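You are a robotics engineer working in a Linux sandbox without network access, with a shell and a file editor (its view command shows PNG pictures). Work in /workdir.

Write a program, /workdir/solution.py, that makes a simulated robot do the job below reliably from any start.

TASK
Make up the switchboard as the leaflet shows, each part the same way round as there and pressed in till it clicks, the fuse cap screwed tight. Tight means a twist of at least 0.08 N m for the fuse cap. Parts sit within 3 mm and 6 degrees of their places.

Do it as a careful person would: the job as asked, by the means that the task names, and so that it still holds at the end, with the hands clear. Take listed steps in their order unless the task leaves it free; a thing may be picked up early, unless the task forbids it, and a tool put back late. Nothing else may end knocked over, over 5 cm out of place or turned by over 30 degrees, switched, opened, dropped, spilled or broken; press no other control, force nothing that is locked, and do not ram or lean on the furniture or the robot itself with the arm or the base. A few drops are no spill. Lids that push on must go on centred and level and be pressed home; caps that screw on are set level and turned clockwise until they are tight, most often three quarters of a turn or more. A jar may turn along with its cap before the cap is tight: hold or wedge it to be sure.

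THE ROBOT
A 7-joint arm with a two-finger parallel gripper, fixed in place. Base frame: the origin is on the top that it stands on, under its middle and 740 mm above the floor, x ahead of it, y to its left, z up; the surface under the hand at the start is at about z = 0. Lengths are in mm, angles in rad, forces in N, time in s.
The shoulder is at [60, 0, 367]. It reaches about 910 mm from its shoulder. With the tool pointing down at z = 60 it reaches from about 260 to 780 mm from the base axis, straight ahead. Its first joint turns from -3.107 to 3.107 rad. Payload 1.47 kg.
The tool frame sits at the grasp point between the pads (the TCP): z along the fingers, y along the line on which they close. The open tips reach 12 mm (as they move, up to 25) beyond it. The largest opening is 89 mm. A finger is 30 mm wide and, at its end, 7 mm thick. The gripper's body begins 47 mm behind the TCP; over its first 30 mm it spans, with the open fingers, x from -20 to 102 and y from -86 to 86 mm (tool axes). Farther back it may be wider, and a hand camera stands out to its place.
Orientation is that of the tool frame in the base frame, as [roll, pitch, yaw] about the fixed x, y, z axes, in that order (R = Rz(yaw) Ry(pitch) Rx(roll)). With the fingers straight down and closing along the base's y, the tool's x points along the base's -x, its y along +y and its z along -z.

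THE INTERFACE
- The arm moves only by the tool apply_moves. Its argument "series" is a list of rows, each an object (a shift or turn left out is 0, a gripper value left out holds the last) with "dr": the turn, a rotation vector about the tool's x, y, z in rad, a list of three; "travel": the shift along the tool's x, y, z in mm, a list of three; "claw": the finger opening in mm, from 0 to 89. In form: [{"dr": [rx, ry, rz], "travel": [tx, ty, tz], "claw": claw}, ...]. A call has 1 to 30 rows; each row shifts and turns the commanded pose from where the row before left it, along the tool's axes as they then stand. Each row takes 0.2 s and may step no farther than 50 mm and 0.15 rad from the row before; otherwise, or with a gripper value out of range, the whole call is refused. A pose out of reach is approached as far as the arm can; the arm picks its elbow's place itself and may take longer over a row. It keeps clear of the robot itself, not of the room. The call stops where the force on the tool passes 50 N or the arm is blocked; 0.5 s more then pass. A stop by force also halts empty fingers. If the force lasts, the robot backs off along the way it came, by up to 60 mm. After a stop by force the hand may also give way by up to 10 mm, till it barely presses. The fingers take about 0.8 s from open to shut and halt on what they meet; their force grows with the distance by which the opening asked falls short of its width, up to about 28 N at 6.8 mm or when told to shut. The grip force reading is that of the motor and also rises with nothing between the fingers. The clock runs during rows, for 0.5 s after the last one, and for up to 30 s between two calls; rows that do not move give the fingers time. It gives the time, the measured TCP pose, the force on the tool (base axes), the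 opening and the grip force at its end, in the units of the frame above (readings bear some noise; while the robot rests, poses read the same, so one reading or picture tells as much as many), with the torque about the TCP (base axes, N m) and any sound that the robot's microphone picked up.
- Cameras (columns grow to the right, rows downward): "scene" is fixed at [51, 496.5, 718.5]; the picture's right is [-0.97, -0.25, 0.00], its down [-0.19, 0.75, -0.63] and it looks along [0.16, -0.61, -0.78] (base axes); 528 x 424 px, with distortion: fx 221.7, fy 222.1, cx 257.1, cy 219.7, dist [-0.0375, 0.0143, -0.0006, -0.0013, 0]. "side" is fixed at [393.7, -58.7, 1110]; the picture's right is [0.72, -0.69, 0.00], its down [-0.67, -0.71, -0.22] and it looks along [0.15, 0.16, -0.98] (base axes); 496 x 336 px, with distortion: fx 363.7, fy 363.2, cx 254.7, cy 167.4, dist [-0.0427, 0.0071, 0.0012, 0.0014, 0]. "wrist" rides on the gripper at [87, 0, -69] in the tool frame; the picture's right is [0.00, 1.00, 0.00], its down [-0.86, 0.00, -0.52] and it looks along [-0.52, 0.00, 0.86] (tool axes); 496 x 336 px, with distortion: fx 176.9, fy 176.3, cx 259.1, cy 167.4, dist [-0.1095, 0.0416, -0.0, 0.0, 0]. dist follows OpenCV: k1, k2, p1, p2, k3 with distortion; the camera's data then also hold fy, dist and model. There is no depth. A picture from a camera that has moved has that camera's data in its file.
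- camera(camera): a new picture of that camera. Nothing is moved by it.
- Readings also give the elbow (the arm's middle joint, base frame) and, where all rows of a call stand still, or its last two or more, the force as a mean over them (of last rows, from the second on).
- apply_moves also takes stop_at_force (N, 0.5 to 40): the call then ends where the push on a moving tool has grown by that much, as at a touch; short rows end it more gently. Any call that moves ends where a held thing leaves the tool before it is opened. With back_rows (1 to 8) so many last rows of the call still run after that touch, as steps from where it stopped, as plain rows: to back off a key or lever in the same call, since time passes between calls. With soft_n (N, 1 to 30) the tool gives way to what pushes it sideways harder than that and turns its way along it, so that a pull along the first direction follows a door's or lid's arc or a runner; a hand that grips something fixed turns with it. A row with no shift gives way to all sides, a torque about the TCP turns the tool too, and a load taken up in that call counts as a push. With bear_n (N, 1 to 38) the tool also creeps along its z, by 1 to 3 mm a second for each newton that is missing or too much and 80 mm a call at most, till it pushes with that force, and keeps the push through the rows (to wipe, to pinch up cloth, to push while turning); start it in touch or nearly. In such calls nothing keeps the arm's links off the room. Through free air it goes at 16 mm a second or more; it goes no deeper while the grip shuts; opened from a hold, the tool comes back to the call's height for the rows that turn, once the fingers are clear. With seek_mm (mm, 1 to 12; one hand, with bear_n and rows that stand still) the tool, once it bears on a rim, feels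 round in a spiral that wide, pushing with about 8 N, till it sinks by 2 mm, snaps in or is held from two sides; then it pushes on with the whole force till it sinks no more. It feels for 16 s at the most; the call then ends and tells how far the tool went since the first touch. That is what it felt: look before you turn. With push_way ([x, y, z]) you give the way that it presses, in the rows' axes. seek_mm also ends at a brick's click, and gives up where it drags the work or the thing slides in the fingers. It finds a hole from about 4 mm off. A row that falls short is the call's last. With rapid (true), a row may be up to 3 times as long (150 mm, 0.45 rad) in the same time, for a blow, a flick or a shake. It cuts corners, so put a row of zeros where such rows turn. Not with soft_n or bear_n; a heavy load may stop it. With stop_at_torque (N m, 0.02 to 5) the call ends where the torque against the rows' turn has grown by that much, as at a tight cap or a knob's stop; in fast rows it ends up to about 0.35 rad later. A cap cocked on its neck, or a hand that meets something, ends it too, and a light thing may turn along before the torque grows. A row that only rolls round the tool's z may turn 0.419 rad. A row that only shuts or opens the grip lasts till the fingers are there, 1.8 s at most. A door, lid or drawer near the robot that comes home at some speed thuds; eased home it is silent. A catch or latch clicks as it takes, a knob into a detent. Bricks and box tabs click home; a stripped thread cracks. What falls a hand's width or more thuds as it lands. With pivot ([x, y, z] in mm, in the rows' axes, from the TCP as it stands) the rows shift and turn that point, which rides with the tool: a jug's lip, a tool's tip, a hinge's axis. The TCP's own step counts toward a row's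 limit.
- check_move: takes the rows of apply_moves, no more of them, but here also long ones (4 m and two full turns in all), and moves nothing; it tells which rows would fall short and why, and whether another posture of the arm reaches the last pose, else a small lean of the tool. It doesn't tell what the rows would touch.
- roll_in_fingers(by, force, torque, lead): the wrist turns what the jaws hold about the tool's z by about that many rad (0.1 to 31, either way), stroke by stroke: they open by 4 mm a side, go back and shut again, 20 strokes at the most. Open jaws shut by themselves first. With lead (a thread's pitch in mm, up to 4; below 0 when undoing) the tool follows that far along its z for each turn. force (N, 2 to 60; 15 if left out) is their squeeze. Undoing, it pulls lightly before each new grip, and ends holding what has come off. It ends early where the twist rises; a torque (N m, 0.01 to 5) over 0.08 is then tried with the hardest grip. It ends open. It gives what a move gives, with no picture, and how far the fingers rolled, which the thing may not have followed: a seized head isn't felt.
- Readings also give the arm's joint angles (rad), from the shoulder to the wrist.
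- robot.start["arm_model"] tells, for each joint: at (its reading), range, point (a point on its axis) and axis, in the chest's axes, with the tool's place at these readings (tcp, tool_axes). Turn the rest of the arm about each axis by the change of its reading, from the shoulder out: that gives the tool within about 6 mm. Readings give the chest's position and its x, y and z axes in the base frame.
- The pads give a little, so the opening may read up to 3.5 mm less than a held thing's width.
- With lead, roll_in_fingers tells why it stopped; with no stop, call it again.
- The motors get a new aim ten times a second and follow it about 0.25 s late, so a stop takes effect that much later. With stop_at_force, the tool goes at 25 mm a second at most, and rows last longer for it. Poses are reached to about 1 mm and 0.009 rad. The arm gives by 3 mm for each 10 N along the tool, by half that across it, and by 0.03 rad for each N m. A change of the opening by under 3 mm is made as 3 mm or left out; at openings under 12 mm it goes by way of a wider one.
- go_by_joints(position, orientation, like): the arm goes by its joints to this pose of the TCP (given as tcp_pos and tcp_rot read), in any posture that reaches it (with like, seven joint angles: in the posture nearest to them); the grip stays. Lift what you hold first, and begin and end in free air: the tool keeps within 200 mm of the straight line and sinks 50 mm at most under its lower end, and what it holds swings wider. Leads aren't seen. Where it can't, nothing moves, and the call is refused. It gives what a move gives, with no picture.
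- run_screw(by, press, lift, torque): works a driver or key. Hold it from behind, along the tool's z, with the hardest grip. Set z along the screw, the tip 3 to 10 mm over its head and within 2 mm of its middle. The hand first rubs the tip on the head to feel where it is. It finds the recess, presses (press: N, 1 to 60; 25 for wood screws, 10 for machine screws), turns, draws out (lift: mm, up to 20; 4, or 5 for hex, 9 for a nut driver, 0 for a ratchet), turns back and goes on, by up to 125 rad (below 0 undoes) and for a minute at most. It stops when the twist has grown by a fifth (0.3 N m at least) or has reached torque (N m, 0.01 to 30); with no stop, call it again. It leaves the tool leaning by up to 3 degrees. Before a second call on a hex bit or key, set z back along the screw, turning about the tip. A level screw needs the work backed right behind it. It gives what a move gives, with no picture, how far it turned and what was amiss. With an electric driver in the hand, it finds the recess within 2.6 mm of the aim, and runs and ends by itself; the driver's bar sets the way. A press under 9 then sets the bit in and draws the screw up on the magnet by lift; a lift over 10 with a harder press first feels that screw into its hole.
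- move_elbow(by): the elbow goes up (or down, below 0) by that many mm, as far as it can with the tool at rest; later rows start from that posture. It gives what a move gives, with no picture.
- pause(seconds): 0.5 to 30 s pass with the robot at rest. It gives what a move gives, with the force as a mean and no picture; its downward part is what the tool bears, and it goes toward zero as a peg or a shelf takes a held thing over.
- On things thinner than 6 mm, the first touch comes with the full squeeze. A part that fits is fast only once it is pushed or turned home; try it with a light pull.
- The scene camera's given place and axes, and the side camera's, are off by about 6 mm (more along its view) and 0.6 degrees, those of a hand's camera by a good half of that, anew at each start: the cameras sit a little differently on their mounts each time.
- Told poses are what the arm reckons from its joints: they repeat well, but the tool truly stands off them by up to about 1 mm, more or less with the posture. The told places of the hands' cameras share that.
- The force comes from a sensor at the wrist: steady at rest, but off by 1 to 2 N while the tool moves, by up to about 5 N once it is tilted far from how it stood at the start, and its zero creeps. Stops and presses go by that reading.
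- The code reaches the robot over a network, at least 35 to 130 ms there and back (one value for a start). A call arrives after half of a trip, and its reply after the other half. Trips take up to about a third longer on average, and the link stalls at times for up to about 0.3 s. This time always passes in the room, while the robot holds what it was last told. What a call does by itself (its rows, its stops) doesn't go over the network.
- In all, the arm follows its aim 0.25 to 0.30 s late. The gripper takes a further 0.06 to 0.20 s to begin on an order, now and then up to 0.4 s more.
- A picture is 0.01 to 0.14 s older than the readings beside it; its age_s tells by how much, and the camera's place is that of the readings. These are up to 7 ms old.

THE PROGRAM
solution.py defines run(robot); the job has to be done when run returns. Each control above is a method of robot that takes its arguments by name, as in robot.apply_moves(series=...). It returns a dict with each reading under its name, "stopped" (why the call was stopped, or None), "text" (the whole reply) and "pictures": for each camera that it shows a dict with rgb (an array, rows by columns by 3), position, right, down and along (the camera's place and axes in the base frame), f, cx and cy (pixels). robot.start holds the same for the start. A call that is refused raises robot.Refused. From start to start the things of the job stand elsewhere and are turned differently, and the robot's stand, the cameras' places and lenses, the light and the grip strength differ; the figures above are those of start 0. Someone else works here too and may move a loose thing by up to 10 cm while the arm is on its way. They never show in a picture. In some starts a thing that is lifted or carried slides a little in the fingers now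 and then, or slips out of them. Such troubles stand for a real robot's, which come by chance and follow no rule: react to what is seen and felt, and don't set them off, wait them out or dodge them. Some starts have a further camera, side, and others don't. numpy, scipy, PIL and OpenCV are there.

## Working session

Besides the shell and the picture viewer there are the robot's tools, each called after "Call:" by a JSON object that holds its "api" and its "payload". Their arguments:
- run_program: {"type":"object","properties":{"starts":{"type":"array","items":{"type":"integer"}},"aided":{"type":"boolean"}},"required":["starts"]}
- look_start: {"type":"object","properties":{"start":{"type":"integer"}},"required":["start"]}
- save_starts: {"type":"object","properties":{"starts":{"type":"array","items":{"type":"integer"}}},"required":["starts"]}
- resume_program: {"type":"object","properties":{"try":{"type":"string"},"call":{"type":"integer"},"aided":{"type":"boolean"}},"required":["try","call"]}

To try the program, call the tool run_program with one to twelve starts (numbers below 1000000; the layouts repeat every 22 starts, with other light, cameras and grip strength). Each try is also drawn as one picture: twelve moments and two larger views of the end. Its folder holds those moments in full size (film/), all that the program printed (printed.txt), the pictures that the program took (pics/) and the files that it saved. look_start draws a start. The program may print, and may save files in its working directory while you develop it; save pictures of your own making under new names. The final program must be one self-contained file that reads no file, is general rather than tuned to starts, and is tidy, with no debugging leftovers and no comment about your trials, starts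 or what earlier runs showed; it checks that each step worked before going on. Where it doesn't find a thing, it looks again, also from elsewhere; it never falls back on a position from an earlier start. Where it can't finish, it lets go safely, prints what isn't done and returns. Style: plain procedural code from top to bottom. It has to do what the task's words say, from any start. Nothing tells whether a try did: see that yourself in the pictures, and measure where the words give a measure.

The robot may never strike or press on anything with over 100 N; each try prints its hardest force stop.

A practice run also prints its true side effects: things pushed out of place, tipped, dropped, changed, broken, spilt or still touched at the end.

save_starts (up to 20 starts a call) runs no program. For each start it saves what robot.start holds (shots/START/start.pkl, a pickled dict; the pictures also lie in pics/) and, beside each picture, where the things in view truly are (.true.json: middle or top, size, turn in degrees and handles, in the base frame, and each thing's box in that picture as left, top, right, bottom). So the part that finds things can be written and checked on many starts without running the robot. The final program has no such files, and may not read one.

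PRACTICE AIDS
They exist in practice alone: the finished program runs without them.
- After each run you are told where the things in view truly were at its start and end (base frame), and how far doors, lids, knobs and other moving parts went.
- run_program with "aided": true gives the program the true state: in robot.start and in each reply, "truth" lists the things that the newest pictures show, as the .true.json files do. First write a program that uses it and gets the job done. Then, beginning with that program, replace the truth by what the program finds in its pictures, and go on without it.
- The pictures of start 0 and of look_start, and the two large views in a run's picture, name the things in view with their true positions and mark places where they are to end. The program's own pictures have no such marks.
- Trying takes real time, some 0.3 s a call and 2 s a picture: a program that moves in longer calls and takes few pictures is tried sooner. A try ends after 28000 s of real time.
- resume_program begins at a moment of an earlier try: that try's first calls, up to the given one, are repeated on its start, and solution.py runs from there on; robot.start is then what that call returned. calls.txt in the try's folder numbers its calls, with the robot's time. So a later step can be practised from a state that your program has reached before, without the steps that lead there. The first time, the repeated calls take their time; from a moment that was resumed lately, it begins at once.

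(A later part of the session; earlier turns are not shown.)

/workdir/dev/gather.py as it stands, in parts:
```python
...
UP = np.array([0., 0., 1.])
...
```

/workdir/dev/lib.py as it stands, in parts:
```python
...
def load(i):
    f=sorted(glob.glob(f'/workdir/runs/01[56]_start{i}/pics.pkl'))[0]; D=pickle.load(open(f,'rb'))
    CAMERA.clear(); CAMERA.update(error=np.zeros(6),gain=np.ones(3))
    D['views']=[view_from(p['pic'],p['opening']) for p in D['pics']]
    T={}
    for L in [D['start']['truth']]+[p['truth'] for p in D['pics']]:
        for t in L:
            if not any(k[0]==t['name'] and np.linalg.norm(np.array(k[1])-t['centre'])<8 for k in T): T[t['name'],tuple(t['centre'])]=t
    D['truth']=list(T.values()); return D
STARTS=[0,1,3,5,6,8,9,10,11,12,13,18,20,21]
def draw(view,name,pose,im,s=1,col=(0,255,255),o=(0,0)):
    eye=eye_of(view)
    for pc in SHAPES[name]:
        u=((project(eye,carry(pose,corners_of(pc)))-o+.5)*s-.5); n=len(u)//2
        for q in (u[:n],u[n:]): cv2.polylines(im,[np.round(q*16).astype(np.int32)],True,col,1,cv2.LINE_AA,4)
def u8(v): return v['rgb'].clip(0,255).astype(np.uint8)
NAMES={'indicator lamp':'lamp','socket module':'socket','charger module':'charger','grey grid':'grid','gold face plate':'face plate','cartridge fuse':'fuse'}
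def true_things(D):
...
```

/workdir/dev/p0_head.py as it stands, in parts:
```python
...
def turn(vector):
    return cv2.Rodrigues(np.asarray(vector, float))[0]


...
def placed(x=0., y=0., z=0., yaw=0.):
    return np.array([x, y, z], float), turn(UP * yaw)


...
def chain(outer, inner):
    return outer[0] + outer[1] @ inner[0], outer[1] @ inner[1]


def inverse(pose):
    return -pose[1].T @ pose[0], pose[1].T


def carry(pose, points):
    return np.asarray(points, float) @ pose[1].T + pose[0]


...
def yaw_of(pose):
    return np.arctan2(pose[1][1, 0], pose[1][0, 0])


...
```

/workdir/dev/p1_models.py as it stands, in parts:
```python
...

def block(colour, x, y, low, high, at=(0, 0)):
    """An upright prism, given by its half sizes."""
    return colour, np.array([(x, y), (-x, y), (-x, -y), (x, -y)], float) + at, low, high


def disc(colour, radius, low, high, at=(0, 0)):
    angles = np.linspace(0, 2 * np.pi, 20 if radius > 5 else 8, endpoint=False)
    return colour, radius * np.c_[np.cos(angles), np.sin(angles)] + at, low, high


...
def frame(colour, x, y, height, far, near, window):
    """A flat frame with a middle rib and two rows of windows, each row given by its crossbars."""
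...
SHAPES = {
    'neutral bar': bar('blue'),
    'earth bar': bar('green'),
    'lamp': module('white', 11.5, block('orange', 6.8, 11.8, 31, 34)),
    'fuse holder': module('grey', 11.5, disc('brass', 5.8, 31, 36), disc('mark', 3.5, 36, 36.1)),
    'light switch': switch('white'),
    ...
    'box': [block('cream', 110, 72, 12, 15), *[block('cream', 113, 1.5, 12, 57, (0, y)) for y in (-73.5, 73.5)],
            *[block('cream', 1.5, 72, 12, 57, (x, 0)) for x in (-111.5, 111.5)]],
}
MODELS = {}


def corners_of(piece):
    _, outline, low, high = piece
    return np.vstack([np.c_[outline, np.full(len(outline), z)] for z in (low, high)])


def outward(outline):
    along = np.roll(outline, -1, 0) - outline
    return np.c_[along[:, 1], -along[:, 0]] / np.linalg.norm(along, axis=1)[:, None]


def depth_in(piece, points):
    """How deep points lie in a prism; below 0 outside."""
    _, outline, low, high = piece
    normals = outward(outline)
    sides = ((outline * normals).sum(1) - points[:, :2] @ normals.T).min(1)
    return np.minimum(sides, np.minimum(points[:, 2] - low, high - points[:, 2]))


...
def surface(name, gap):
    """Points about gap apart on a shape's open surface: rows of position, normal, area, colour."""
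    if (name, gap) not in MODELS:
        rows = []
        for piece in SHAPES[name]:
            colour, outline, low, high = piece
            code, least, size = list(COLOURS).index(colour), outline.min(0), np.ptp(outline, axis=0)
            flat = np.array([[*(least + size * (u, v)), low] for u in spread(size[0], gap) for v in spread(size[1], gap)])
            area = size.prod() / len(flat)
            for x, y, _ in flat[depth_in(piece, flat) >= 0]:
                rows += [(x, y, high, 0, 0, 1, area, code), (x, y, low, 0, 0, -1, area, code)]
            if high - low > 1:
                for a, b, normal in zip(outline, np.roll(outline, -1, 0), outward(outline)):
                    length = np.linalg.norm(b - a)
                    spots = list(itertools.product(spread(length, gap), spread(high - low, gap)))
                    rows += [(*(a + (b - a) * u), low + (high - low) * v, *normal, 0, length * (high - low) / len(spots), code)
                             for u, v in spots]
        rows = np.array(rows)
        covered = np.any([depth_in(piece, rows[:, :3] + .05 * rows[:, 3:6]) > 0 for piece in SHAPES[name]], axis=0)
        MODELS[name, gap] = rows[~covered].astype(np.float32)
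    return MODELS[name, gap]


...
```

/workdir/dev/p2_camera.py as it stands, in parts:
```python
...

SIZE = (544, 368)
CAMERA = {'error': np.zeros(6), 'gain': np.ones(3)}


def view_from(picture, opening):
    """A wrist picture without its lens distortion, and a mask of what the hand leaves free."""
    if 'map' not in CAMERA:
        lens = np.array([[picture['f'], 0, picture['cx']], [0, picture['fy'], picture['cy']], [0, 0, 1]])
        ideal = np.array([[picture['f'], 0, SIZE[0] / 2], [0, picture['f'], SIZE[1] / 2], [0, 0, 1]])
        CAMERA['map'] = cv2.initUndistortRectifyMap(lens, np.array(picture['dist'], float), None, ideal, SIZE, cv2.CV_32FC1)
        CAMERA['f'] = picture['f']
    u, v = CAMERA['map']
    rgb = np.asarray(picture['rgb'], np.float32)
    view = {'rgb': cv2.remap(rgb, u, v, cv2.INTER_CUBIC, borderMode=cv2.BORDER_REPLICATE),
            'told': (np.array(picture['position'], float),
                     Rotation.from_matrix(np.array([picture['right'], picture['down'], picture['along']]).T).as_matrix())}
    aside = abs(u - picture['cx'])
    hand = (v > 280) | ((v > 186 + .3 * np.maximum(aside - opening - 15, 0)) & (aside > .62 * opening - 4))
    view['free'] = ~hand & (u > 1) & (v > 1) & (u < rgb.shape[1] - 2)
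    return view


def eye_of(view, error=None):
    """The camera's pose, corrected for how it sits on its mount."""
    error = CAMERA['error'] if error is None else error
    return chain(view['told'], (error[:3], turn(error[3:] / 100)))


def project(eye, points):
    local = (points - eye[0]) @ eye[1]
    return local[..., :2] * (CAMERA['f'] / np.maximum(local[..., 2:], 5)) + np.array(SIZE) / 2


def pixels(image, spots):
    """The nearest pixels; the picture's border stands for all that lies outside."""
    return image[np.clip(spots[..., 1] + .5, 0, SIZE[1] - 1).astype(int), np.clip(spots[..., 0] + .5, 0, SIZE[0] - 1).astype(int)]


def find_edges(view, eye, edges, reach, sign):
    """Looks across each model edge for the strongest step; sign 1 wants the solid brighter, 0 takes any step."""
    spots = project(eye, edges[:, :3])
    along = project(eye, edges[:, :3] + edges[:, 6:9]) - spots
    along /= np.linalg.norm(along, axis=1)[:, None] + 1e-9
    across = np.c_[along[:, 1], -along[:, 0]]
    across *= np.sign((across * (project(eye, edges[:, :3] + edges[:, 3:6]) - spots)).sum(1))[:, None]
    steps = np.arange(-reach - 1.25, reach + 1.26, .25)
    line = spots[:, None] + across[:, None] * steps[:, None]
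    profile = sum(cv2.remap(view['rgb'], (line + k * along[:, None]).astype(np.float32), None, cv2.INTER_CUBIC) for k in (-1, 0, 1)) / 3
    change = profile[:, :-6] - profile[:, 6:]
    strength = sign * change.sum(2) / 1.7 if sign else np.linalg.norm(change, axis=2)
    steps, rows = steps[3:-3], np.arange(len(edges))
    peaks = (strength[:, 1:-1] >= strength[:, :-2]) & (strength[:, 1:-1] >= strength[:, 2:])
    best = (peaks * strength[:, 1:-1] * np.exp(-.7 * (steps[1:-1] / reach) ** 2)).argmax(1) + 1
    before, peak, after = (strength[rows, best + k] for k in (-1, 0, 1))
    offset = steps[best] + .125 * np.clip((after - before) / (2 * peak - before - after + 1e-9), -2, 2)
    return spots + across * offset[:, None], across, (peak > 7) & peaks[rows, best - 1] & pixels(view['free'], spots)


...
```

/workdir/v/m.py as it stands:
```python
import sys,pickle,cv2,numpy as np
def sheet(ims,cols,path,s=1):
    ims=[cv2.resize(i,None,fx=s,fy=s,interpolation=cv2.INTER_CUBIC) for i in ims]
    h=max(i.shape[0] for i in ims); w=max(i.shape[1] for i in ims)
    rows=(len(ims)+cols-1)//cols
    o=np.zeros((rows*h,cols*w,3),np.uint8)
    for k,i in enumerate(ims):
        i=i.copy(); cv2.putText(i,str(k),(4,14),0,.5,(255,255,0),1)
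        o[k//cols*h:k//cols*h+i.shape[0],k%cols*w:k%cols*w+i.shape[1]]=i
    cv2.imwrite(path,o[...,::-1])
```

View /workdir/v/a.png

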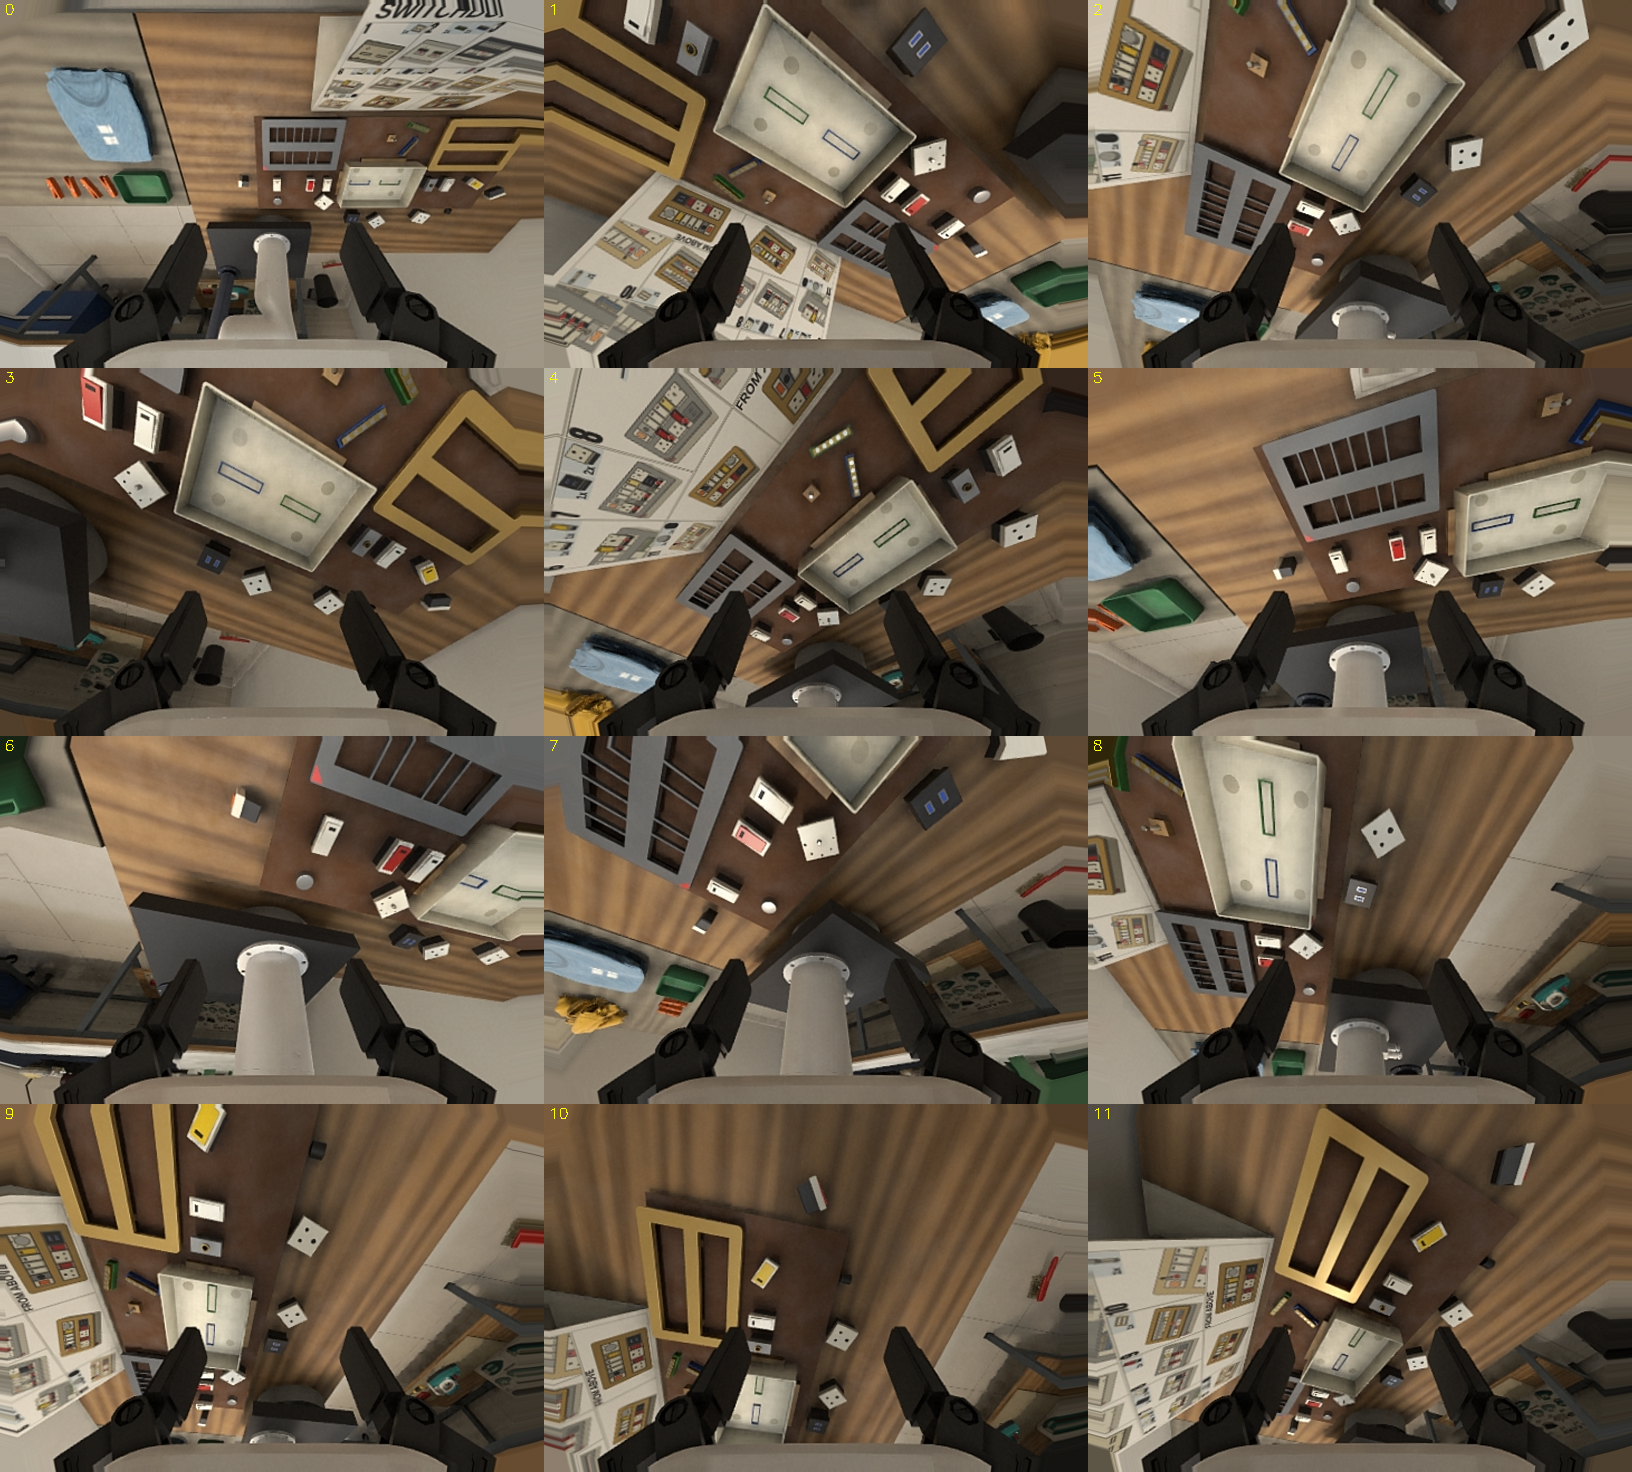

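```bash
cd /workdir; python3 - <<'E'
s=open('dev/p1_models.py').read()
s=s.replace('''def block(colour, x, y, low, high, at=(0, 0)):''','''# For each stuff: its shades on faces that look up, and on upright faces, in a neutral light.
DARK = [(10, 8, 6), (23, 19, 15), (38, 35, 31)]
COLOURS = {
    'white': ([(140, 136, 124), (214, 211, 198), (290, 285, 265)], [(45, 40, 32), (86, 79, 67), (160, 152, 135)]),
    'black': ([(25, 25, 24), (95, 95, 92)], DARK),
    'slate': ([(38, 38, 38), (61, 61, 62), (150, 150, 155)], DARK),
    'grey': ([(75, 75, 75), (150, 150, 150)], [(28, 26, 24), (75, 72, 68)]),
    'steel': ([(70, 70, 70), (132, 130, 124), (270, 265, 245)], [(30, 24, 20), (52, 42, 36), (130, 122, 108)]),
    'mark': ([(25, 22, 18), (130, 122, 110)], [(10, 8, 6), (70, 65, 58)]),
    'red': ([(130, 35, 32), (181, 50, 46), (230, 65, 60), (250, 190, 180)], [(45, 14, 12), (140, 40, 35)]),
    'orange': ([(190, 95, 35), (250, 135, 50), (260, 215, 170)], [(90, 42, 16), (200, 100, 38)]),
    'yellow': ([(165, 138, 45), (235, 198, 62), (255, 235, 150)], [(60, 48, 16), (175, 145, 46)]),
    'brass': ([(70, 60, 40), (124, 108, 68), (250, 225, 150), (255, 255, 230)], [(35, 28, 15), (90, 72, 40)]),
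    'blue': ([(35, 42, 75), (60, 80, 150)], [(14, 15, 25), (30, 38, 85)]),
    'green': ([(35, 55, 28), (60, 115, 62)], [(12, 18, 8), (32, 62, 26)]),
    'gold': ([(130, 104, 58), (166, 137, 80), (250, 220, 140)], [(45, 33, 15), (100, 78, 40)]),
    'cream': ([(110, 104, 90), (200, 193, 173), (255, 250, 230)], [(55, 50, 40), (170, 163, 143)]),
    'port': ([(60, 72, 135), (140, 155, 200)], [(25, 30, 60), (80, 90, 140)]),
    'glass': ([(85, 68, 52), (150, 135, 115)], [(85, 68, 52), (150, 135, 115)]),
    'mat': ([(48, 34, 26), (80, 58, 45), (120, 90, 74)], [(26, 18, 13), (48, 34, 26)]),
    'wood': ([(55, 43, 31), (104, 83, 61), (185, 142, 100)], [(32, 24, 17), (55, 43, 31)]),
}
STUFF = {name: 2 * k for k, name in enumerate(COLOURS)}


def block(colour, x, y, low, high, at=(0, 0)):''',1)
s=s.replace("list(COLOURS).index(colour)","STUFF[colour]")
s=s.replace('''for x in (-111.5, 111.5)]],
}''','''for x in (-111.5, 111.5)]],
    'mat': [block('mat', 390, 160, 0, 12, (0, 45)), block('wood', 10, 10, 12, 24, (0, 150)),
            *[block('wood', 68, 5.5, 12, 24, (0, y)) for y in (-81.5, 81.5)],
            *[block('wood', 5.5, 45, 12, 24, (x, 0)) for x in (-119.5, 119.5)]],
    'leaflet': [block('white', 212, 4, 0, 315)],
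    'stand': [block('black', 139, 173, 70, 102, (3, 37)), disc('black', 132, 0, 70), disc('white', 55, 102, 300)],
    'finger': [block('black', 15, 3.5, -20, 0, (0, 3.5)), block('black', 15, 5.5, -40, -20, (0, 5.5)),
               block('black', 15, 9.5, -52, -40, (0, 9.5)), block('black', 15, 18, -72, -52, (0, 18))],
    'palm': [block('grey', 20, 50, -120, -47)],
}''')
open('dev/p1_models.py','w').write(s)
E
cat > dev/s2.py <<'E'
exec(open('/workdir/dev/lib.py').read())
cal=pickle.load(open('dev/cal.pkl','rb')); ims=[]
for i,k in((11,0),(11,2),(11,4),(11,8),(0,4),(0,0),(9,6),(10,7),(12,4)):
    D=load(i); CAMERA['error'],ps=cal[i]; v=D['views'][k]; im=(255*(u8(v)/255)**.75).astype(np.uint8); draw(v,'stand',placed(),im); draw(v,'mat',ps[0],im)
    draw(v,'leaflet',chain(ps[0],(np.array([0,215,0]),turn([-.524,0,0]))),im)
    P=D['pics'][k]; T=(np.array(P['tcp_pos']),Rotation.from_euler('xyz',P['tcp_rot']).as_matrix()); w=P['opening']
    tip=25.2-55+np.sqrt(55**2-((w-17)/2)**2)
    for s in (0,1): draw(v,'finger',chain(T,placed(0,w/2*(1-2*s),tip,s*np.pi)),im,col=(255,0,255))
    ims.append(im)
sheet(ims,3,'v/a.png',1)
E
python3 dev/s2.py
```

```text
(no output)
```

View /workdir/v/a.png

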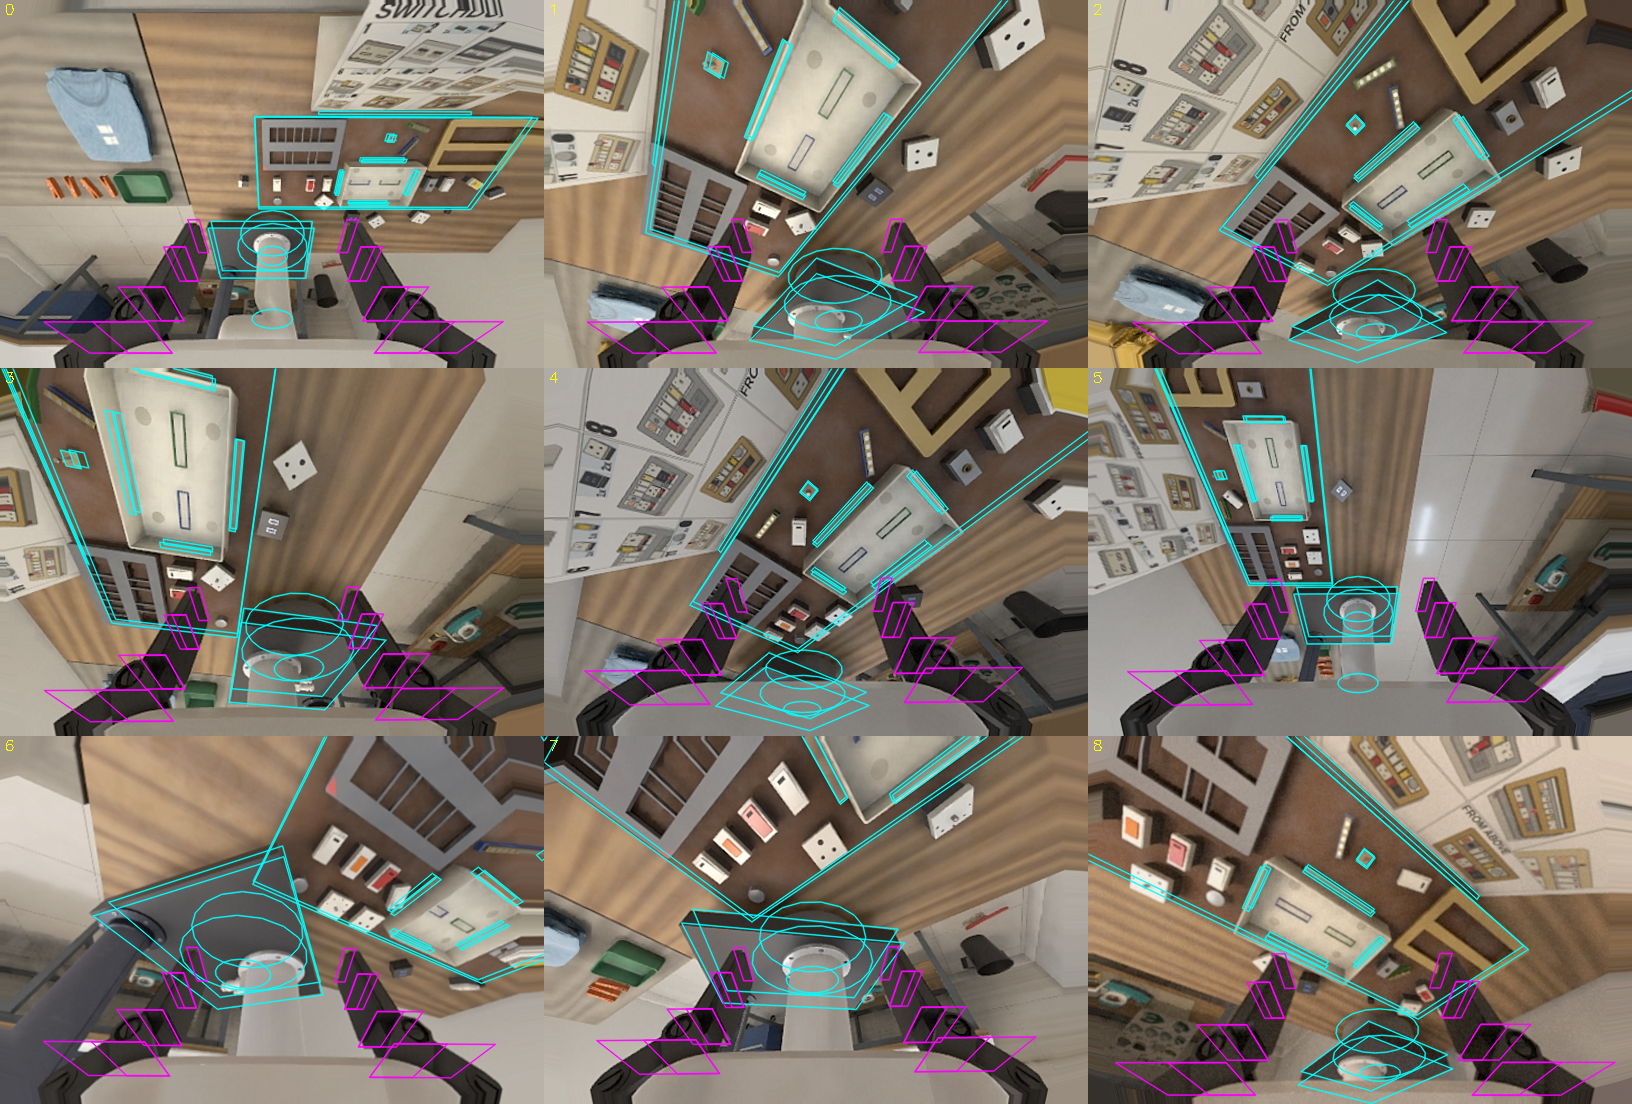

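```bash
cd /workdir; python3 - <<'E'
s=open('dev/p1_models.py').read()
s=s.replace("disc('white', 55, 102, 300)]","disc('white', 55, 102, 300, (60, 0))]")
s=s.replace('''def depth_in(piece, points):
    """How deep points lie in a prism; below 0 outside."""
    _, outline, low, high = piece
    normals = outward(outline)
    sides = ((outline * normals).sum(1) - points[:, :2] @ normals.T).min(1)
    return np.minimum(sides, np.minimum(points[:, 2] - low, high - points[:, 2]))
''','''def planes_of(piece):
    """The normals of a prism's faces, and how far out along them the faces lie."""
    if id(piece) not in MODELS:
        _, outline, low, high = piece
        sides = outward(outline)
        MODELS[id(piece)] = (np.vstack([np.c_[sides, np.zeros(len(sides))], -UP, UP]),
                             np.r_[(outline * sides).sum(1), -low, high], piece)
    return MODELS[id(piece)][:2]


def depth_in(piece, points):
    """How deep points lie in a prism; below 0 outside."""
    normals, offsets = planes_of(piece)
    return (offsets[:, None] - normals @ points.T).min(0)
''')
s+='''

def centre_of(name):
    return UP * max(high for _, _, _, high in SHAPES[name][:2]) / 2


def fingertip(opening):
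    """How far the tips reach beyond the TCP."""
    return np.sqrt(55 ** 2 - (opening - 17) ** 2 / 4) - 29.8


def fingers(tool, opening):
    return [('finger', chain(tool, placed(0, side * opening / 2, fingertip(opening), np.pi * (side < 0)))) for side in (1, -1)]
'''
open('dev/p1_models.py','w').write(s)
s=open('dev/p2_camera.py').read()
a=s.index('SIZE ='); b=s.index('def eye_of')
s=s[:a]+'''SIZE = (544, 368)
CAMERA = {'error': np.zeros(6)}


def view_from(picture, tool, opening):
    """A wrist picture without its lens distortion, and a mask of what the hand leaves free."""
    if 'map' not in CAMERA:
        lens = np.array([[picture['f'], 0, picture['cx']], [0, picture['fy'], picture['cy']], [0, 0, 1]])
        ideal = np.array([[picture['f'], 0, SIZE[0] / 2], [0, picture['f'], SIZE[1] / 2], [0, 0, 1]])
        CAMERA['map'] = cv2.initUndistortRectifyMap(lens, np.array(picture['dist'], float), None, ideal, SIZE, cv2.CV_32FC1)
        CAMERA['f'] = picture['f']
    u, v = CAMERA['map']
    rgb = np.asarray(picture['rgb'], np.float32)
    axes = Rotation.from_matrix(np.array([picture['right'], picture['down'], picture['along']]).T).as_matrix()
    view = {'rgb': cv2.remap(rgb, u, v, cv2.INTER_CUBIC, borderMode=cv2.BORDER_REPLICATE),
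            'told': (np.array(picture['position'], float), axes), 'hand': fingers(tool, opening),
            'inside': (u > 1) & (v > 1) & (u < rgb.shape[1] - 2) & (v < 280)}
    view['free'] = view['inside'] & ~ndimage.binary_dilation(trace(eye_of(view), view['hand'])[1], iterations=6)
    return view


'''+s[b:]
a=s.index('def find_edges')
s=s[:a]+'''def trace(eye, things, window=(0, 0, *SIZE), fine=1):
    """Draws (name, pose) pairs into a window of the picture.

    Gives each pixel's inverse depth and face number (0 for none), and each face's stuff and thing.
    """
    x, y = (((np.arange(window[k] * fine, window[k + 2] * fine, dtype=np.float32) + .5) / fine - .5 - SIZE[k] / 2) / CAMERA['f']
            for k in (0, 1))
    near, faces, stuffs, owners = np.zeros((len(y), len(x)), np.float32), np.zeros((len(y), len(x)), np.int32), [STUFF['wood']], [-1]
    for owner, (name, pose) in enumerate(things):
        own = chain(inverse(pose), eye)
        for piece in SHAPES[name]:
            normals, offsets = planes_of(piece)
            gaps = offsets - normals @ own[0]
            corners = (corners_of(piece) - own[0]) @ own[1]
            spots = corners[:, :2] / np.maximum(corners[:, 2:], .01)
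            cols, rows = (slice(*np.searchsorted(axis, (spots[:, k].min(), spots[:, k].max()))) for k, axis in enumerate((x, y)))
            front = gaps < 0
            if not front.any() or not near[rows, cols].size or corners[:, 2].max() < 0:
                continue
            a, b, c = (normals @ own[1] / (gaps[:, None] + 1e-9)).T.astype(np.float32)[..., None, None]
            meets = a * x[cols] + (b * y[rows, None] + c)
            first = meets[front].min(0)
            hit = (first > meets[~front].max(0)) & (first > near[rows, cols])
            near[rows, cols][hit] = first[hit]
            faces[rows, cols][hit] = len(stuffs) + meets[front][:, hit].argmin(0)
            stuffs += list(STUFF[piece[0]] + (normals[front] @ pose[1][2] < .5))
            owners += [owner] * front.sum()
    return near, faces, np.array(stuffs), np.array(owners)


'''+s[a:]
open('dev/p2_camera.py','w').write(s)
s=open('dev/lib.py').read()
s=s.replace("view_from(p['pic'],p['opening'])","view_from(p['pic'],(np.array(p['tcp_pos']),Rotation.from_euler('xyz',p['tcp_rot']).as_matrix()),p['opening'])").replace(",gain=np.ones(3)","")
open('dev/lib.py','w').write(s)
E
cat > dev/p3_colour.py <<'E'

# ---------------------------------------------------------------- matching by colour

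BINS = 48


def learn_colours(gain):
    """Tabulates how well each pixel colour suits each stuff, for a camera with these gains."""
    axis = (np.arange(BINS, dtype=np.float32) + .5) * 16 / BINS
    cube = np.array(np.meshgrid(axis, axis, axis, indexing='ij')).reshape(3, -1)
    slack, table = (.2 + .016 * cube.mean(0)) ** 2, []
    for shades in itertools.chain(*COLOURS.values()):
        line = np.sqrt(np.clip(np.array(shades) * gain, 0, 255)).astype(np.float32)
        squares = []
        for a, b in zip(line, line[1:]):
            off, way = cube - a[:, None], b - a
            share = np.clip(way @ off / (way @ way + 1e-6), 0, 1)
            squares.append(((off - way[:, None] * share) ** 2).sum(0))
        length = np.linalg.norm(np.diff(line, axis=0), axis=1).sum()
        table.append(-2.5 * np.log1p(np.min(squares, axis=0) / slack / 3) - .5 * np.log(length + 1))
    CAMERA['suits'], CAMERA['gain'] = np.array(table, np.float32), gain


def colour_codes(view):
    level = (np.sqrt(np.clip(view['rgb'], 0, 255)) * BINS / 16).astype(np.int32)
    return (level[..., 0] * BINS + level[..., 1]) * BINS + level[..., 2]


def explain(view, known):
    """Notes for each pixel how well the known things or the bare table explain it, and how far it sees."""
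    suits, code = CAMERA['suits'], colour_codes(view)
    near, faces, stuffs, owners = trace(eye_of(view), known + view['hand'])
    names = np.array([name for name, _ in known + view['hand']] + ['table'])[owners]
    usual = np.maximum(suits[[STUFF['mat'], STUFF['wood']]].max(0), suits[[STUFF['mat'] + 1, STUFF['wood'] + 1]].max(0) - 1)[code]
    for stuff in set(stuffs) - {STUFF[name] + k for name in ('mat', 'wood') for k in (0, 1)}:
        there = cv2.dilate(np.uint8(stuffs == stuff)[faces], np.ones((5, 5))) > 0
        usual[there] = np.maximum(usual[there], suits[stuff, code[there]])
    blind = cv2.dilate(np.uint8(np.isin(names, ('leaflet', 'stand')))[faces], np.ones((7, 7))) > 0
    usual[blind] = suits.max(0)[code[blind]]
    view.update(code=code, usual=usual, range=view['inside'] * (5 + 1 / np.maximum(cv2.dilate(near, np.ones((3, 3))), 1e-4)))


def lookup(view, points):
    """The pixels at which points show, as flat indices, and whether they are in sight."""
    eye = eye_of(view)
    local = (points - eye[0].astype(np.float32)) @ eye[1].astype(np.float32)
    scale = np.float32(CAMERA['f']) / np.maximum(local[..., 2], 5)
    u, v = (np.clip(local[..., k] * scale + (SIZE[k] / 2 + .5), 0, SIZE[k] - 1).astype(np.int32) for k in (0, 1))
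    index = v * SIZE[0] + u
    return index, (local[..., 2] > 5) & (local[..., 2] < view['range'].take(index))


def likeness(model, positions, rotations, views):
    """For many poses of a model: by how much it explains the views better than what is known, in mm2."""
    rotations = rotations.transpose(0, 2, 1).astype(np.float32)
    points, normals = model[:, :3] @ rotations + positions[:, None].astype(np.float32), model[:, 3:6] @ rotations
    rows = (model[:, 7].astype(np.int32) + (normals[..., 2] < .5)) * BINS ** 3
    total = 0
    for view in views:
        sight = eye_of(view)[0].astype(np.float32) - points
        facing = np.einsum('ijk,ijk->ij', sight, normals).clip(0) / np.sqrt(np.einsum('ijk,ijk->ij', sight, sight))
        index, seen = lookup(view, points)
        gain = CAMERA['suits'].take(rows + view['code'].take(index)) - view['usual'].take(index)
        total = total + (gain.clip(-2.5, 2.5) * facing * seen) @ model[:, 6]
    return total / len(views)


def climb(score, state, spread_by, rounds, count=100):
    """Cross-entropy search for the state with the highest score."""
    state, spread_by = np.array(state, float), np.array(spread_by, float)
    for _ in range(rounds):
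        tries = state + RANDOM.normal(size=(count, len(state))) * spread_by
        tries[0] = state
        best = tries[np.argsort(-score(tries))[:count // 8]]
        state, spread_by = best.mean(0), .7 * best.std(0) + .3 * spread_by
    return score(state[None])[0], state
E
cat > dev/p4_find.py <<'E'

# ---------------------------------------------------------------- finding the kit and its parts

WORLD = {'kit': None, 'fixed': [], 'things': [], 'views': []}
FLOOR = (-640, -400, 640, 330)
RESTS = [turn(v) for v in ((0, 0, 0), (0, np.pi / 2, 0), (0, -np.pi / 2, 0), (np.pi / 2, 0, 0), (-np.pi / 2, 0, 0), (0, np.pi, 0))]
HOMES = {'grid': placed(-255, 127, 19), 'face plate': placed(255, 127, 24)}


def spins(angles):
    return Rotation.from_rotvec(np.outer(angles, UP)).as_matrix()


def find_kit(view):
    """The kit's likeliest pose in a wide view, with how well it matches."""
    view.update(code=colour_codes(view), range=view['free'] * 1500.)
    view['usual'] = CAMERA['suits'].max(0)[view['code']] - 1.2
    patches = [('cream', 0, 0, 57, 100, 60), ('grey', -255, 127, 32, 100, 8), ('gold', 255, 127, 32, 100, 8),
               *[(stuff, x, y, 32, 100, 4) for stuff, x in (('grey', -255), ('gold', 255)) for y in (62, 192)],
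               ('mat', 0, 150, 12, 110, 35), ('mat', -270, -50, 12, 100, 50), ('mat', 270, -50, 12, 100, 50),
               ('wood', 0, -170, 0, 300, 35)]
    model = np.array([(x + a * (2 * u - 1), y + b * (2 * v - 1), z, 0, 0, 1, 1, STUFF[stuff])
                      for stuff, x, y, z, a, b in patches for u in spread(7, 1) for v in spread(b, 20)], np.float32)

    def score(states):
        return likeness(model, states * (1, 1, 0), spins(states[:, 2]), [view])

    spots = np.mgrid[-300:900:22, -800:800:22, 57:58].reshape(3, -1).T.astype(np.float32)
    index, seen = lookup(view, spots)
    pale = cv2.blur(np.float32(CAMERA['suits'][STUFF['cream'], view['code']] > view['usual']), (11, 11))
    spots = spots[seen & (pale.take(index) > .6) & (np.hypot(spots[:, 0], spots[:, 1]) < 850)]
    states = np.array([(x, y, yaw) for x, y, _ in spots for yaw in np.arange(0, 2 * np.pi, .11)]).reshape(-1, 3)
    if not len(states):
        return 0, None
    scores = np.concatenate([score(batch) for batch in np.array_split(states, 1 + len(states) // 2000)])
    match, state = max((climb(score, states[k], (12, 12, .06), 6) for k in np.argsort(-scores)[:8]), key=lambda found: found[0])
    return match, placed(*state[:2], 0, state[2])


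def set_kit(kit):
    WORLD['kit'] = kit
    WORLD['fixed'] = [('box', kit), ('mat', kit), ('stand', placed()),
                      ('leaflet', chain(kit, (np.array([0., 215, 0]), turn((-np.pi / 6, 0, 0)))))]


def known(but=None):
    """All things whose places are known, as (name, pose)."""
    return WORLD['fixed'] + [(thing['name'], thing['pose']) for thing in WORLD['things'] if thing is not but and thing['pose']]


def height_map(things):
    """The top of what stands at each mm of the kit's frame."""
    heights, slabs = np.zeros((FLOOR[3] - FLOOR[1], FLOOR[2] - FLOOR[0]), np.float32), []
    for name, pose in things:
        if name not in ('leaflet', 'stand'):
            slabs += [carry(chain(inverse(WORLD['kit']), pose), corners_of(piece)) for piece in SHAPES[name]]
    for corners in sorted(slabs, key=lambda corners: corners[:, 2].max()):
        cv2.fillConvexPoly(heights, cv2.convexHull(np.int32(np.round(corners[:, :2] - FLOOR[:2]))), float(corners[:, 2].max()))
    return heights


def ground_under(heights, points):
    spots = (points[..., :2] - WORLD['kit'][0][:2]) @ WORLD['kit'][1][:2, :2] - FLOOR[:2] + .5
    return heights[spots[..., 1].astype(int).clip(0, heights.shape[0] - 1), spots[..., 0].astype(int).clip(0, heights.shape[1] - 1)]


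def resting(name, heights, spots, rotations):
    """The positions at which a part, so turned and with its centre over these spots, touches the ground."""
    hull = np.vstack([surface(name, 7)[:, :3], *[corners_of(piece) for piece in SHAPES[name][:2]]])
    positions = np.c_[spots, np.zeros(len(spots))] - rotations @ centre_of(name)
    points = hull @ rotations.transpose(0, 2, 1) + positions[:, None]
    return positions + np.outer((ground_under(heights, points) - points[..., 2]).max(1), UP)


def best_views(views, point, count):
    """The views that show a point best, and not all from one side."""
    ring = point + np.array([(0, 0, 10), (18, 0, 0), (-18, 0, 0), (0, 18, 0), (0, -18, 0)], np.float32)
    worth = [lookup(view, ring)[1].mean() ** 2 * (eye_of(view)[0] - point)[2] / np.linalg.norm(eye_of(view)[0] - point) ** 2.5
             for view in views]
    return [views[k] for k in np.argsort(worth)[::-1][:count] if worth[k] > .25 * max(worth)]


def strange_spots(views, heights):
    """Places where something unexplained stands in all the views that show them, largest first."""
    x, y = np.mgrid[-500:500:2.5, -270:212:2.5]
    points = carry(WORLD['kit'], np.stack([x, y, 0 * x], -1))
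    points[..., 2] = ground_under(heights, points) + 7
    points, strange, weight = points.astype(np.float32), 0, 1e-3
    made = CAMERA['suits'][:STUFF['glass']].max(0)
    for view in views:
        index, seen = lookup(view, points)
        sight = eye_of(view)[0] - points
        worth = seen * (250 * sight[..., 2] / (sight ** 2).sum(-1)) ** 3
        strange, weight = strange + worth * (made[view['code']] > view['usual'] + .3).take(index), weight + worth
    solid = (ndimage.uniform_filter(strange / weight, 3) > .65) & (weight > .15)
    inner = ndimage.gaussian_filter(ndimage.distance_transform_edt(solid), 1.5)
    spots = []
    while inner.max() > .9 and len(spots) < 40:
        peak = np.unravel_index(inner.argmax(), inner.shape)
        apart_by = np.hypot(x - x[peak], y - y[peak])
        mass = inner ** 2 * (apart_by < 20)
        spots.append(np.tensordot(mass, points, 2) / mass.sum())
        inner[apart_by < 16 + 3 * inner[peak]] = 0
    return spots


def settle(name, views, heights, spot, rotation, play=(4, 4, .2, .2, .2), rounds=6, gap=5):
    """Improves a guess at how a part lies. Returns its likeness and pose."""
    def poses(states):
        rotations = Rotation.from_rotvec(states[:, 2:]).as_matrix() @ rotation
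        return resting(name, heights, states[:, :2], rotations), rotations

    def score(states):
        positions, rotations = poses(states)
        return likeness(surface(name, gap), positions, rotations, views) - 15 * (positions + rotations @ centre_of(name))[:, 2]

    _, state = climb(score, (*spot[:2], 0, 0, 0), play, rounds, 80)
    positions, rotations = poses(state[None])
    return likeness(surface(name, 2), positions, rotations, views)[0], (positions[0], rotations[0])


def guesses(names, views, heights, spot, keep):
    """The likeliest ways in which parts of these names could lie at a spot, as (likeness, name, pose)."""
    rough = []
    shifts = np.array([(0, 0), (6, 0), (-6, 0), (0, 6), (0, -6)])
    for name, (k, rest) in itertools.product(names, enumerate(RESTS)):
        if k < 2 or k == 5 or SHAPES[name][0][1].shape[0] == 4:
            rotations = np.repeat(spins(np.arange(16) * np.pi / 8) @ rest, len(shifts), 0)
            spots = spot[:2] + np.tile(shifts, (16, 1))
            scores = likeness(surface(name, 7), resting(name, heights, spots, rotations), rotations, views)
            rough.append((scores.max() * (1.15 if k == 0 else 1), name, spots[scores.argmax()], rotations[scores.argmax()]))
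    found = []
    for _, name, start, rotation in sorted(rough, key=lambda guess: -guess[0])[:keep]:
        match, pose = settle(name, views, heights, start, rotation)
        found.append((match, name, pose))
    return sorted(found, key=lambda guess: -guess[0])
E
cat > dev/s3.py <<'E'
exec(open('/workdir/dev/lib.py').read())
cal=pickle.load(open('dev/cal.pkl','rb'))
for i in STARTS:
    D=load(i); t=time.time()
    learn_colours(np.median(D['pics'][0]['pic']['rgb'][305:330,200:320].reshape(-1,3),0)/(138,133,123)); t1=time.time()
    m,k=find_kit(D['views'][0]); e=chain(inverse(cal[i][1][0]),k)
    print(i,CAMERA['gain'].round(2),'%.1f %.1fs'%(t1-t,time.time()-t1),round(m),e[0].round(),round(np.degrees(yaw_of(e)),1))
E
python3 dev/s3.py
```

```text
0 [0.77 0.77 0.8 ] 0.0 0.6s 62 [-7.  1. -0.] 0.7
1 [1.02 1.02 1.02] 0.0 0.4s 81 [-25.  -9.  -0.] -1.6
3 [1.08 1.05 1.02] 0.0 0.3s 69 [-20.   6.  -0.] -0.2
5 [1.07 1.05 1.02] 0.0 0.4s 76 [ -7. -12.  -0.] -1.7
6 [0.93 0.92 0.95] 0.0 0.4s 76 [-26. -10.   0.] -3.1
8 [0.96 0.89 0.85] 0.0 0.5s 71 [-22.  -6.  -0.] 0.0
9 [1.02 1.   1.  ] 0.0 0.4s 81 [ 7.  1. -0.] -0.5
10 [1.   0.98 0.98] 0.0 0.4s 92 [ 5.  2. -0.] 0.4
11 [1.13 1.11 1.07] 0.0 0.4s 82 [-14.  -0.  -0.] -0.5
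12 [0.97 0.89 0.82] 0.0 0.6s 84 [15. -0.  0.] 1.0
13 [1.11 1.06 1.05] 0.0 0.4s 77 [-27. -13.  -0.] -3.3
18 [0.81 0.79 0.83] 0.0 0.4s 85 [-20.  -2.  -0.] -1.1
20 [1.07 1.08 1.15] 0.0 0.4s 86 [ 7. -2. -0.] -1.0
21 [0.91 0.88 0.89] 0.0 0.5s 64 [-15. -10.  -0.] -0.2
```

```bash
cd /workdir; python3 - <<'E'
s=open('dev/p4_find.py').read()
s=s.replace('''def set_kit(kit):''','''def sharpen_kit(kit, views):
    """Moves the kit's pose till the box, the grid and the plate cover their pixels."""
    rows = [surface('box', 10)] + [surface(name, 7) + np.r_[home[0], np.zeros(5)] for name, home in HOMES.items()]
    model = np.vstack([part[part[:, 5] > -.5] for part in rows]).astype(np.float32)
    for view in views:
        explain(view, [])
    _, state = climb(lambda states: likeness(model, states * (1, 1, 0), spins(states[:, 2]), views),
                     (*kit[0][:2], yaw_of(kit)), (18, 18, .05), 8, 64)
    return placed(*state[:2], 0, state[2])


def set_kit(kit):''')
s+='''

def survey_parts(views, names):
    """Looks for parts of these names in the views and enters the ones it finds in the world."""
    for view in views:
        explain(view, known())
    heights, options = height_map(known()), []
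    for spot in strange_spots(views, heights):
        found = guesses(set(names), best_views(views, spot, 3), heights, spot, 7)
        options += [(match / found[0][0] + match / 4000, name, pose) for match, name, pose in found if match > 100]
    return options
'''
open('dev/p4_find.py','w').write(s)
E
cat > dev/s4.py <<'E'
exec(open('/workdir/dev/lib.py').read())
BOX=rim(113,75,57,8)
GRID=np.vstack([rim(113,75,13,10),rim(92.5,20.8,13,10,(0,34),-1),rim(92.5,20.8,13,10,(0,-34),-1)])
PLATE=np.vstack([rim(115,77,8,10),rim(94.5,23.25,8,10,(0,34),-1),rim(94.5,23.25,8,10,(0,-34),-1)])
cal=pickle.load(open('dev/cal.pkl','rb')); ims=[]
def prep(i):
    D=load(i); V=D['views']; CAMERA['error'],ps=cal[i]
    P=carry(ps[0],[(x,y,15) for x in range(-70,71,10) for y in(-30,-22,22,30)])
    learn_colours(np.mean([np.median(pixels(v['rgb'],project(eye_of(v),P)),0) for v in V[1:4]],0)/(200,193,173))
    set_kit(ps[0]); WORLD['things']=[dict(name='grid',pose=ps[1]),dict(name='face plate',pose=ps[2]),dict(name='fuse',pose=chain(ps[0],placed(0,150,12)))]
    return D,V
if __name__=='__main__' and sys.argv[0].endswith('s4.py'):
  for i in STARTS:
    D=load(i); t=time.time(); V=D['views']
    learn_colours(np.median(D['pics'][0]['pic']['rgb'][305:330,200:320].reshape(-1,3),0)/(138,133,123))
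    m,k=find_kit(V[0]); k=sharpen_kit(k,V[:1]); e=chain(inverse(cal[i][1][0]),k)
    print(i,'%.1fs'%(time.time()-t),round(m),e[0].round(),round(np.degrees(yaw_of(e)),1),end=' ')
    D,V=prep(i); t=time.time(); V=V[1:12]
    for v in V: explain(v,known())
    H=height_map(known()); t1=time.time(); S=strange_spots(V,H); print('%.1f %.1f'%(t1-t,time.time()-t1),len(S))
    X,Y=np.meshgrid(np.arange(-500,500,1.25),np.arange(230,-270,-1.25)); P=carry(WORLD['kit'],np.stack([X,Y,0*X+25],-1)); acc=0;W=0
    for v in V:
        e=eye_of(v); u=project(e,P); d=e[0]-P; w=pixels(v['free'],u)*(d[...,2]/np.linalg.norm(d,axis=2))**60+1e-30
        acc=acc+cv2.remap(v['rgb'],u.astype(np.float32),None,cv2.INTER_LINEAR)*w[...,None]; W=W+w
    im=(255*((acc/W[...,None]).clip(0,255)/255)**.75).astype(np.uint8)
    for n,s in enumerate(S):
        p=carry(inverse(WORLD['kit']),s); c=(int((p[0]+500)/1.25),int((230-p[1])/1.25)); cv2.circle(im,c,3,(0,255,255),-1); cv2.putText(im,str(n),(c[0]+8,c[1]-8),0,.4,(0,255,0),1)
    ims.append(im)
  sheet(ims[:8],2,'v/a.png',1); sheet(ims[8:],2,'v/b.png',1)
E
python3 dev/s4.py
```

```text
0 0.7s 62 [ 0.  7. -0.] -0.1 0.2 0.1 28
1 0.5s 82 [-1. -1. -0.] -0.2 0.2 0.1 25
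3 0.4s 76 [-3.  0. -0.] 0.5 0.2 0.1 34
5 0.5s 77 [ 3. -6. -0.] -0.2 0.2 0.1 25
6 0.5s 78 [-3.  2.  0.] -0.6 0.2 0.1 26
8 0.6s 74 [-3.  0.  0.] 0.1 0.2 0.1 30
9 0.5s 81 [ 2.  1. -0.] -0.5 0.2 0.1 25
10 0.5s 92 [-0.  2. -0.] 0.3 0.2 0.1 30
11 0.5s 81 [-2. -3. -0.] 0.0 0.2 0.1 36
12 0.7s 84 [-4.  6.  0.] 0.2 0.2 0.1 31
13 0.5s 78 [-5.  3. -0.] -0.1 0.2 0.1 35
18 0.6s 86 [6. 2. 0.] 0.4 0.2 0.1 28
20 0.5s 85 [-2. -0. -0.] -0.0 0.2 0.1 37
21 0.5s 65 [ 4. -1. -0.] -0.4 0.2 0.1 40
```

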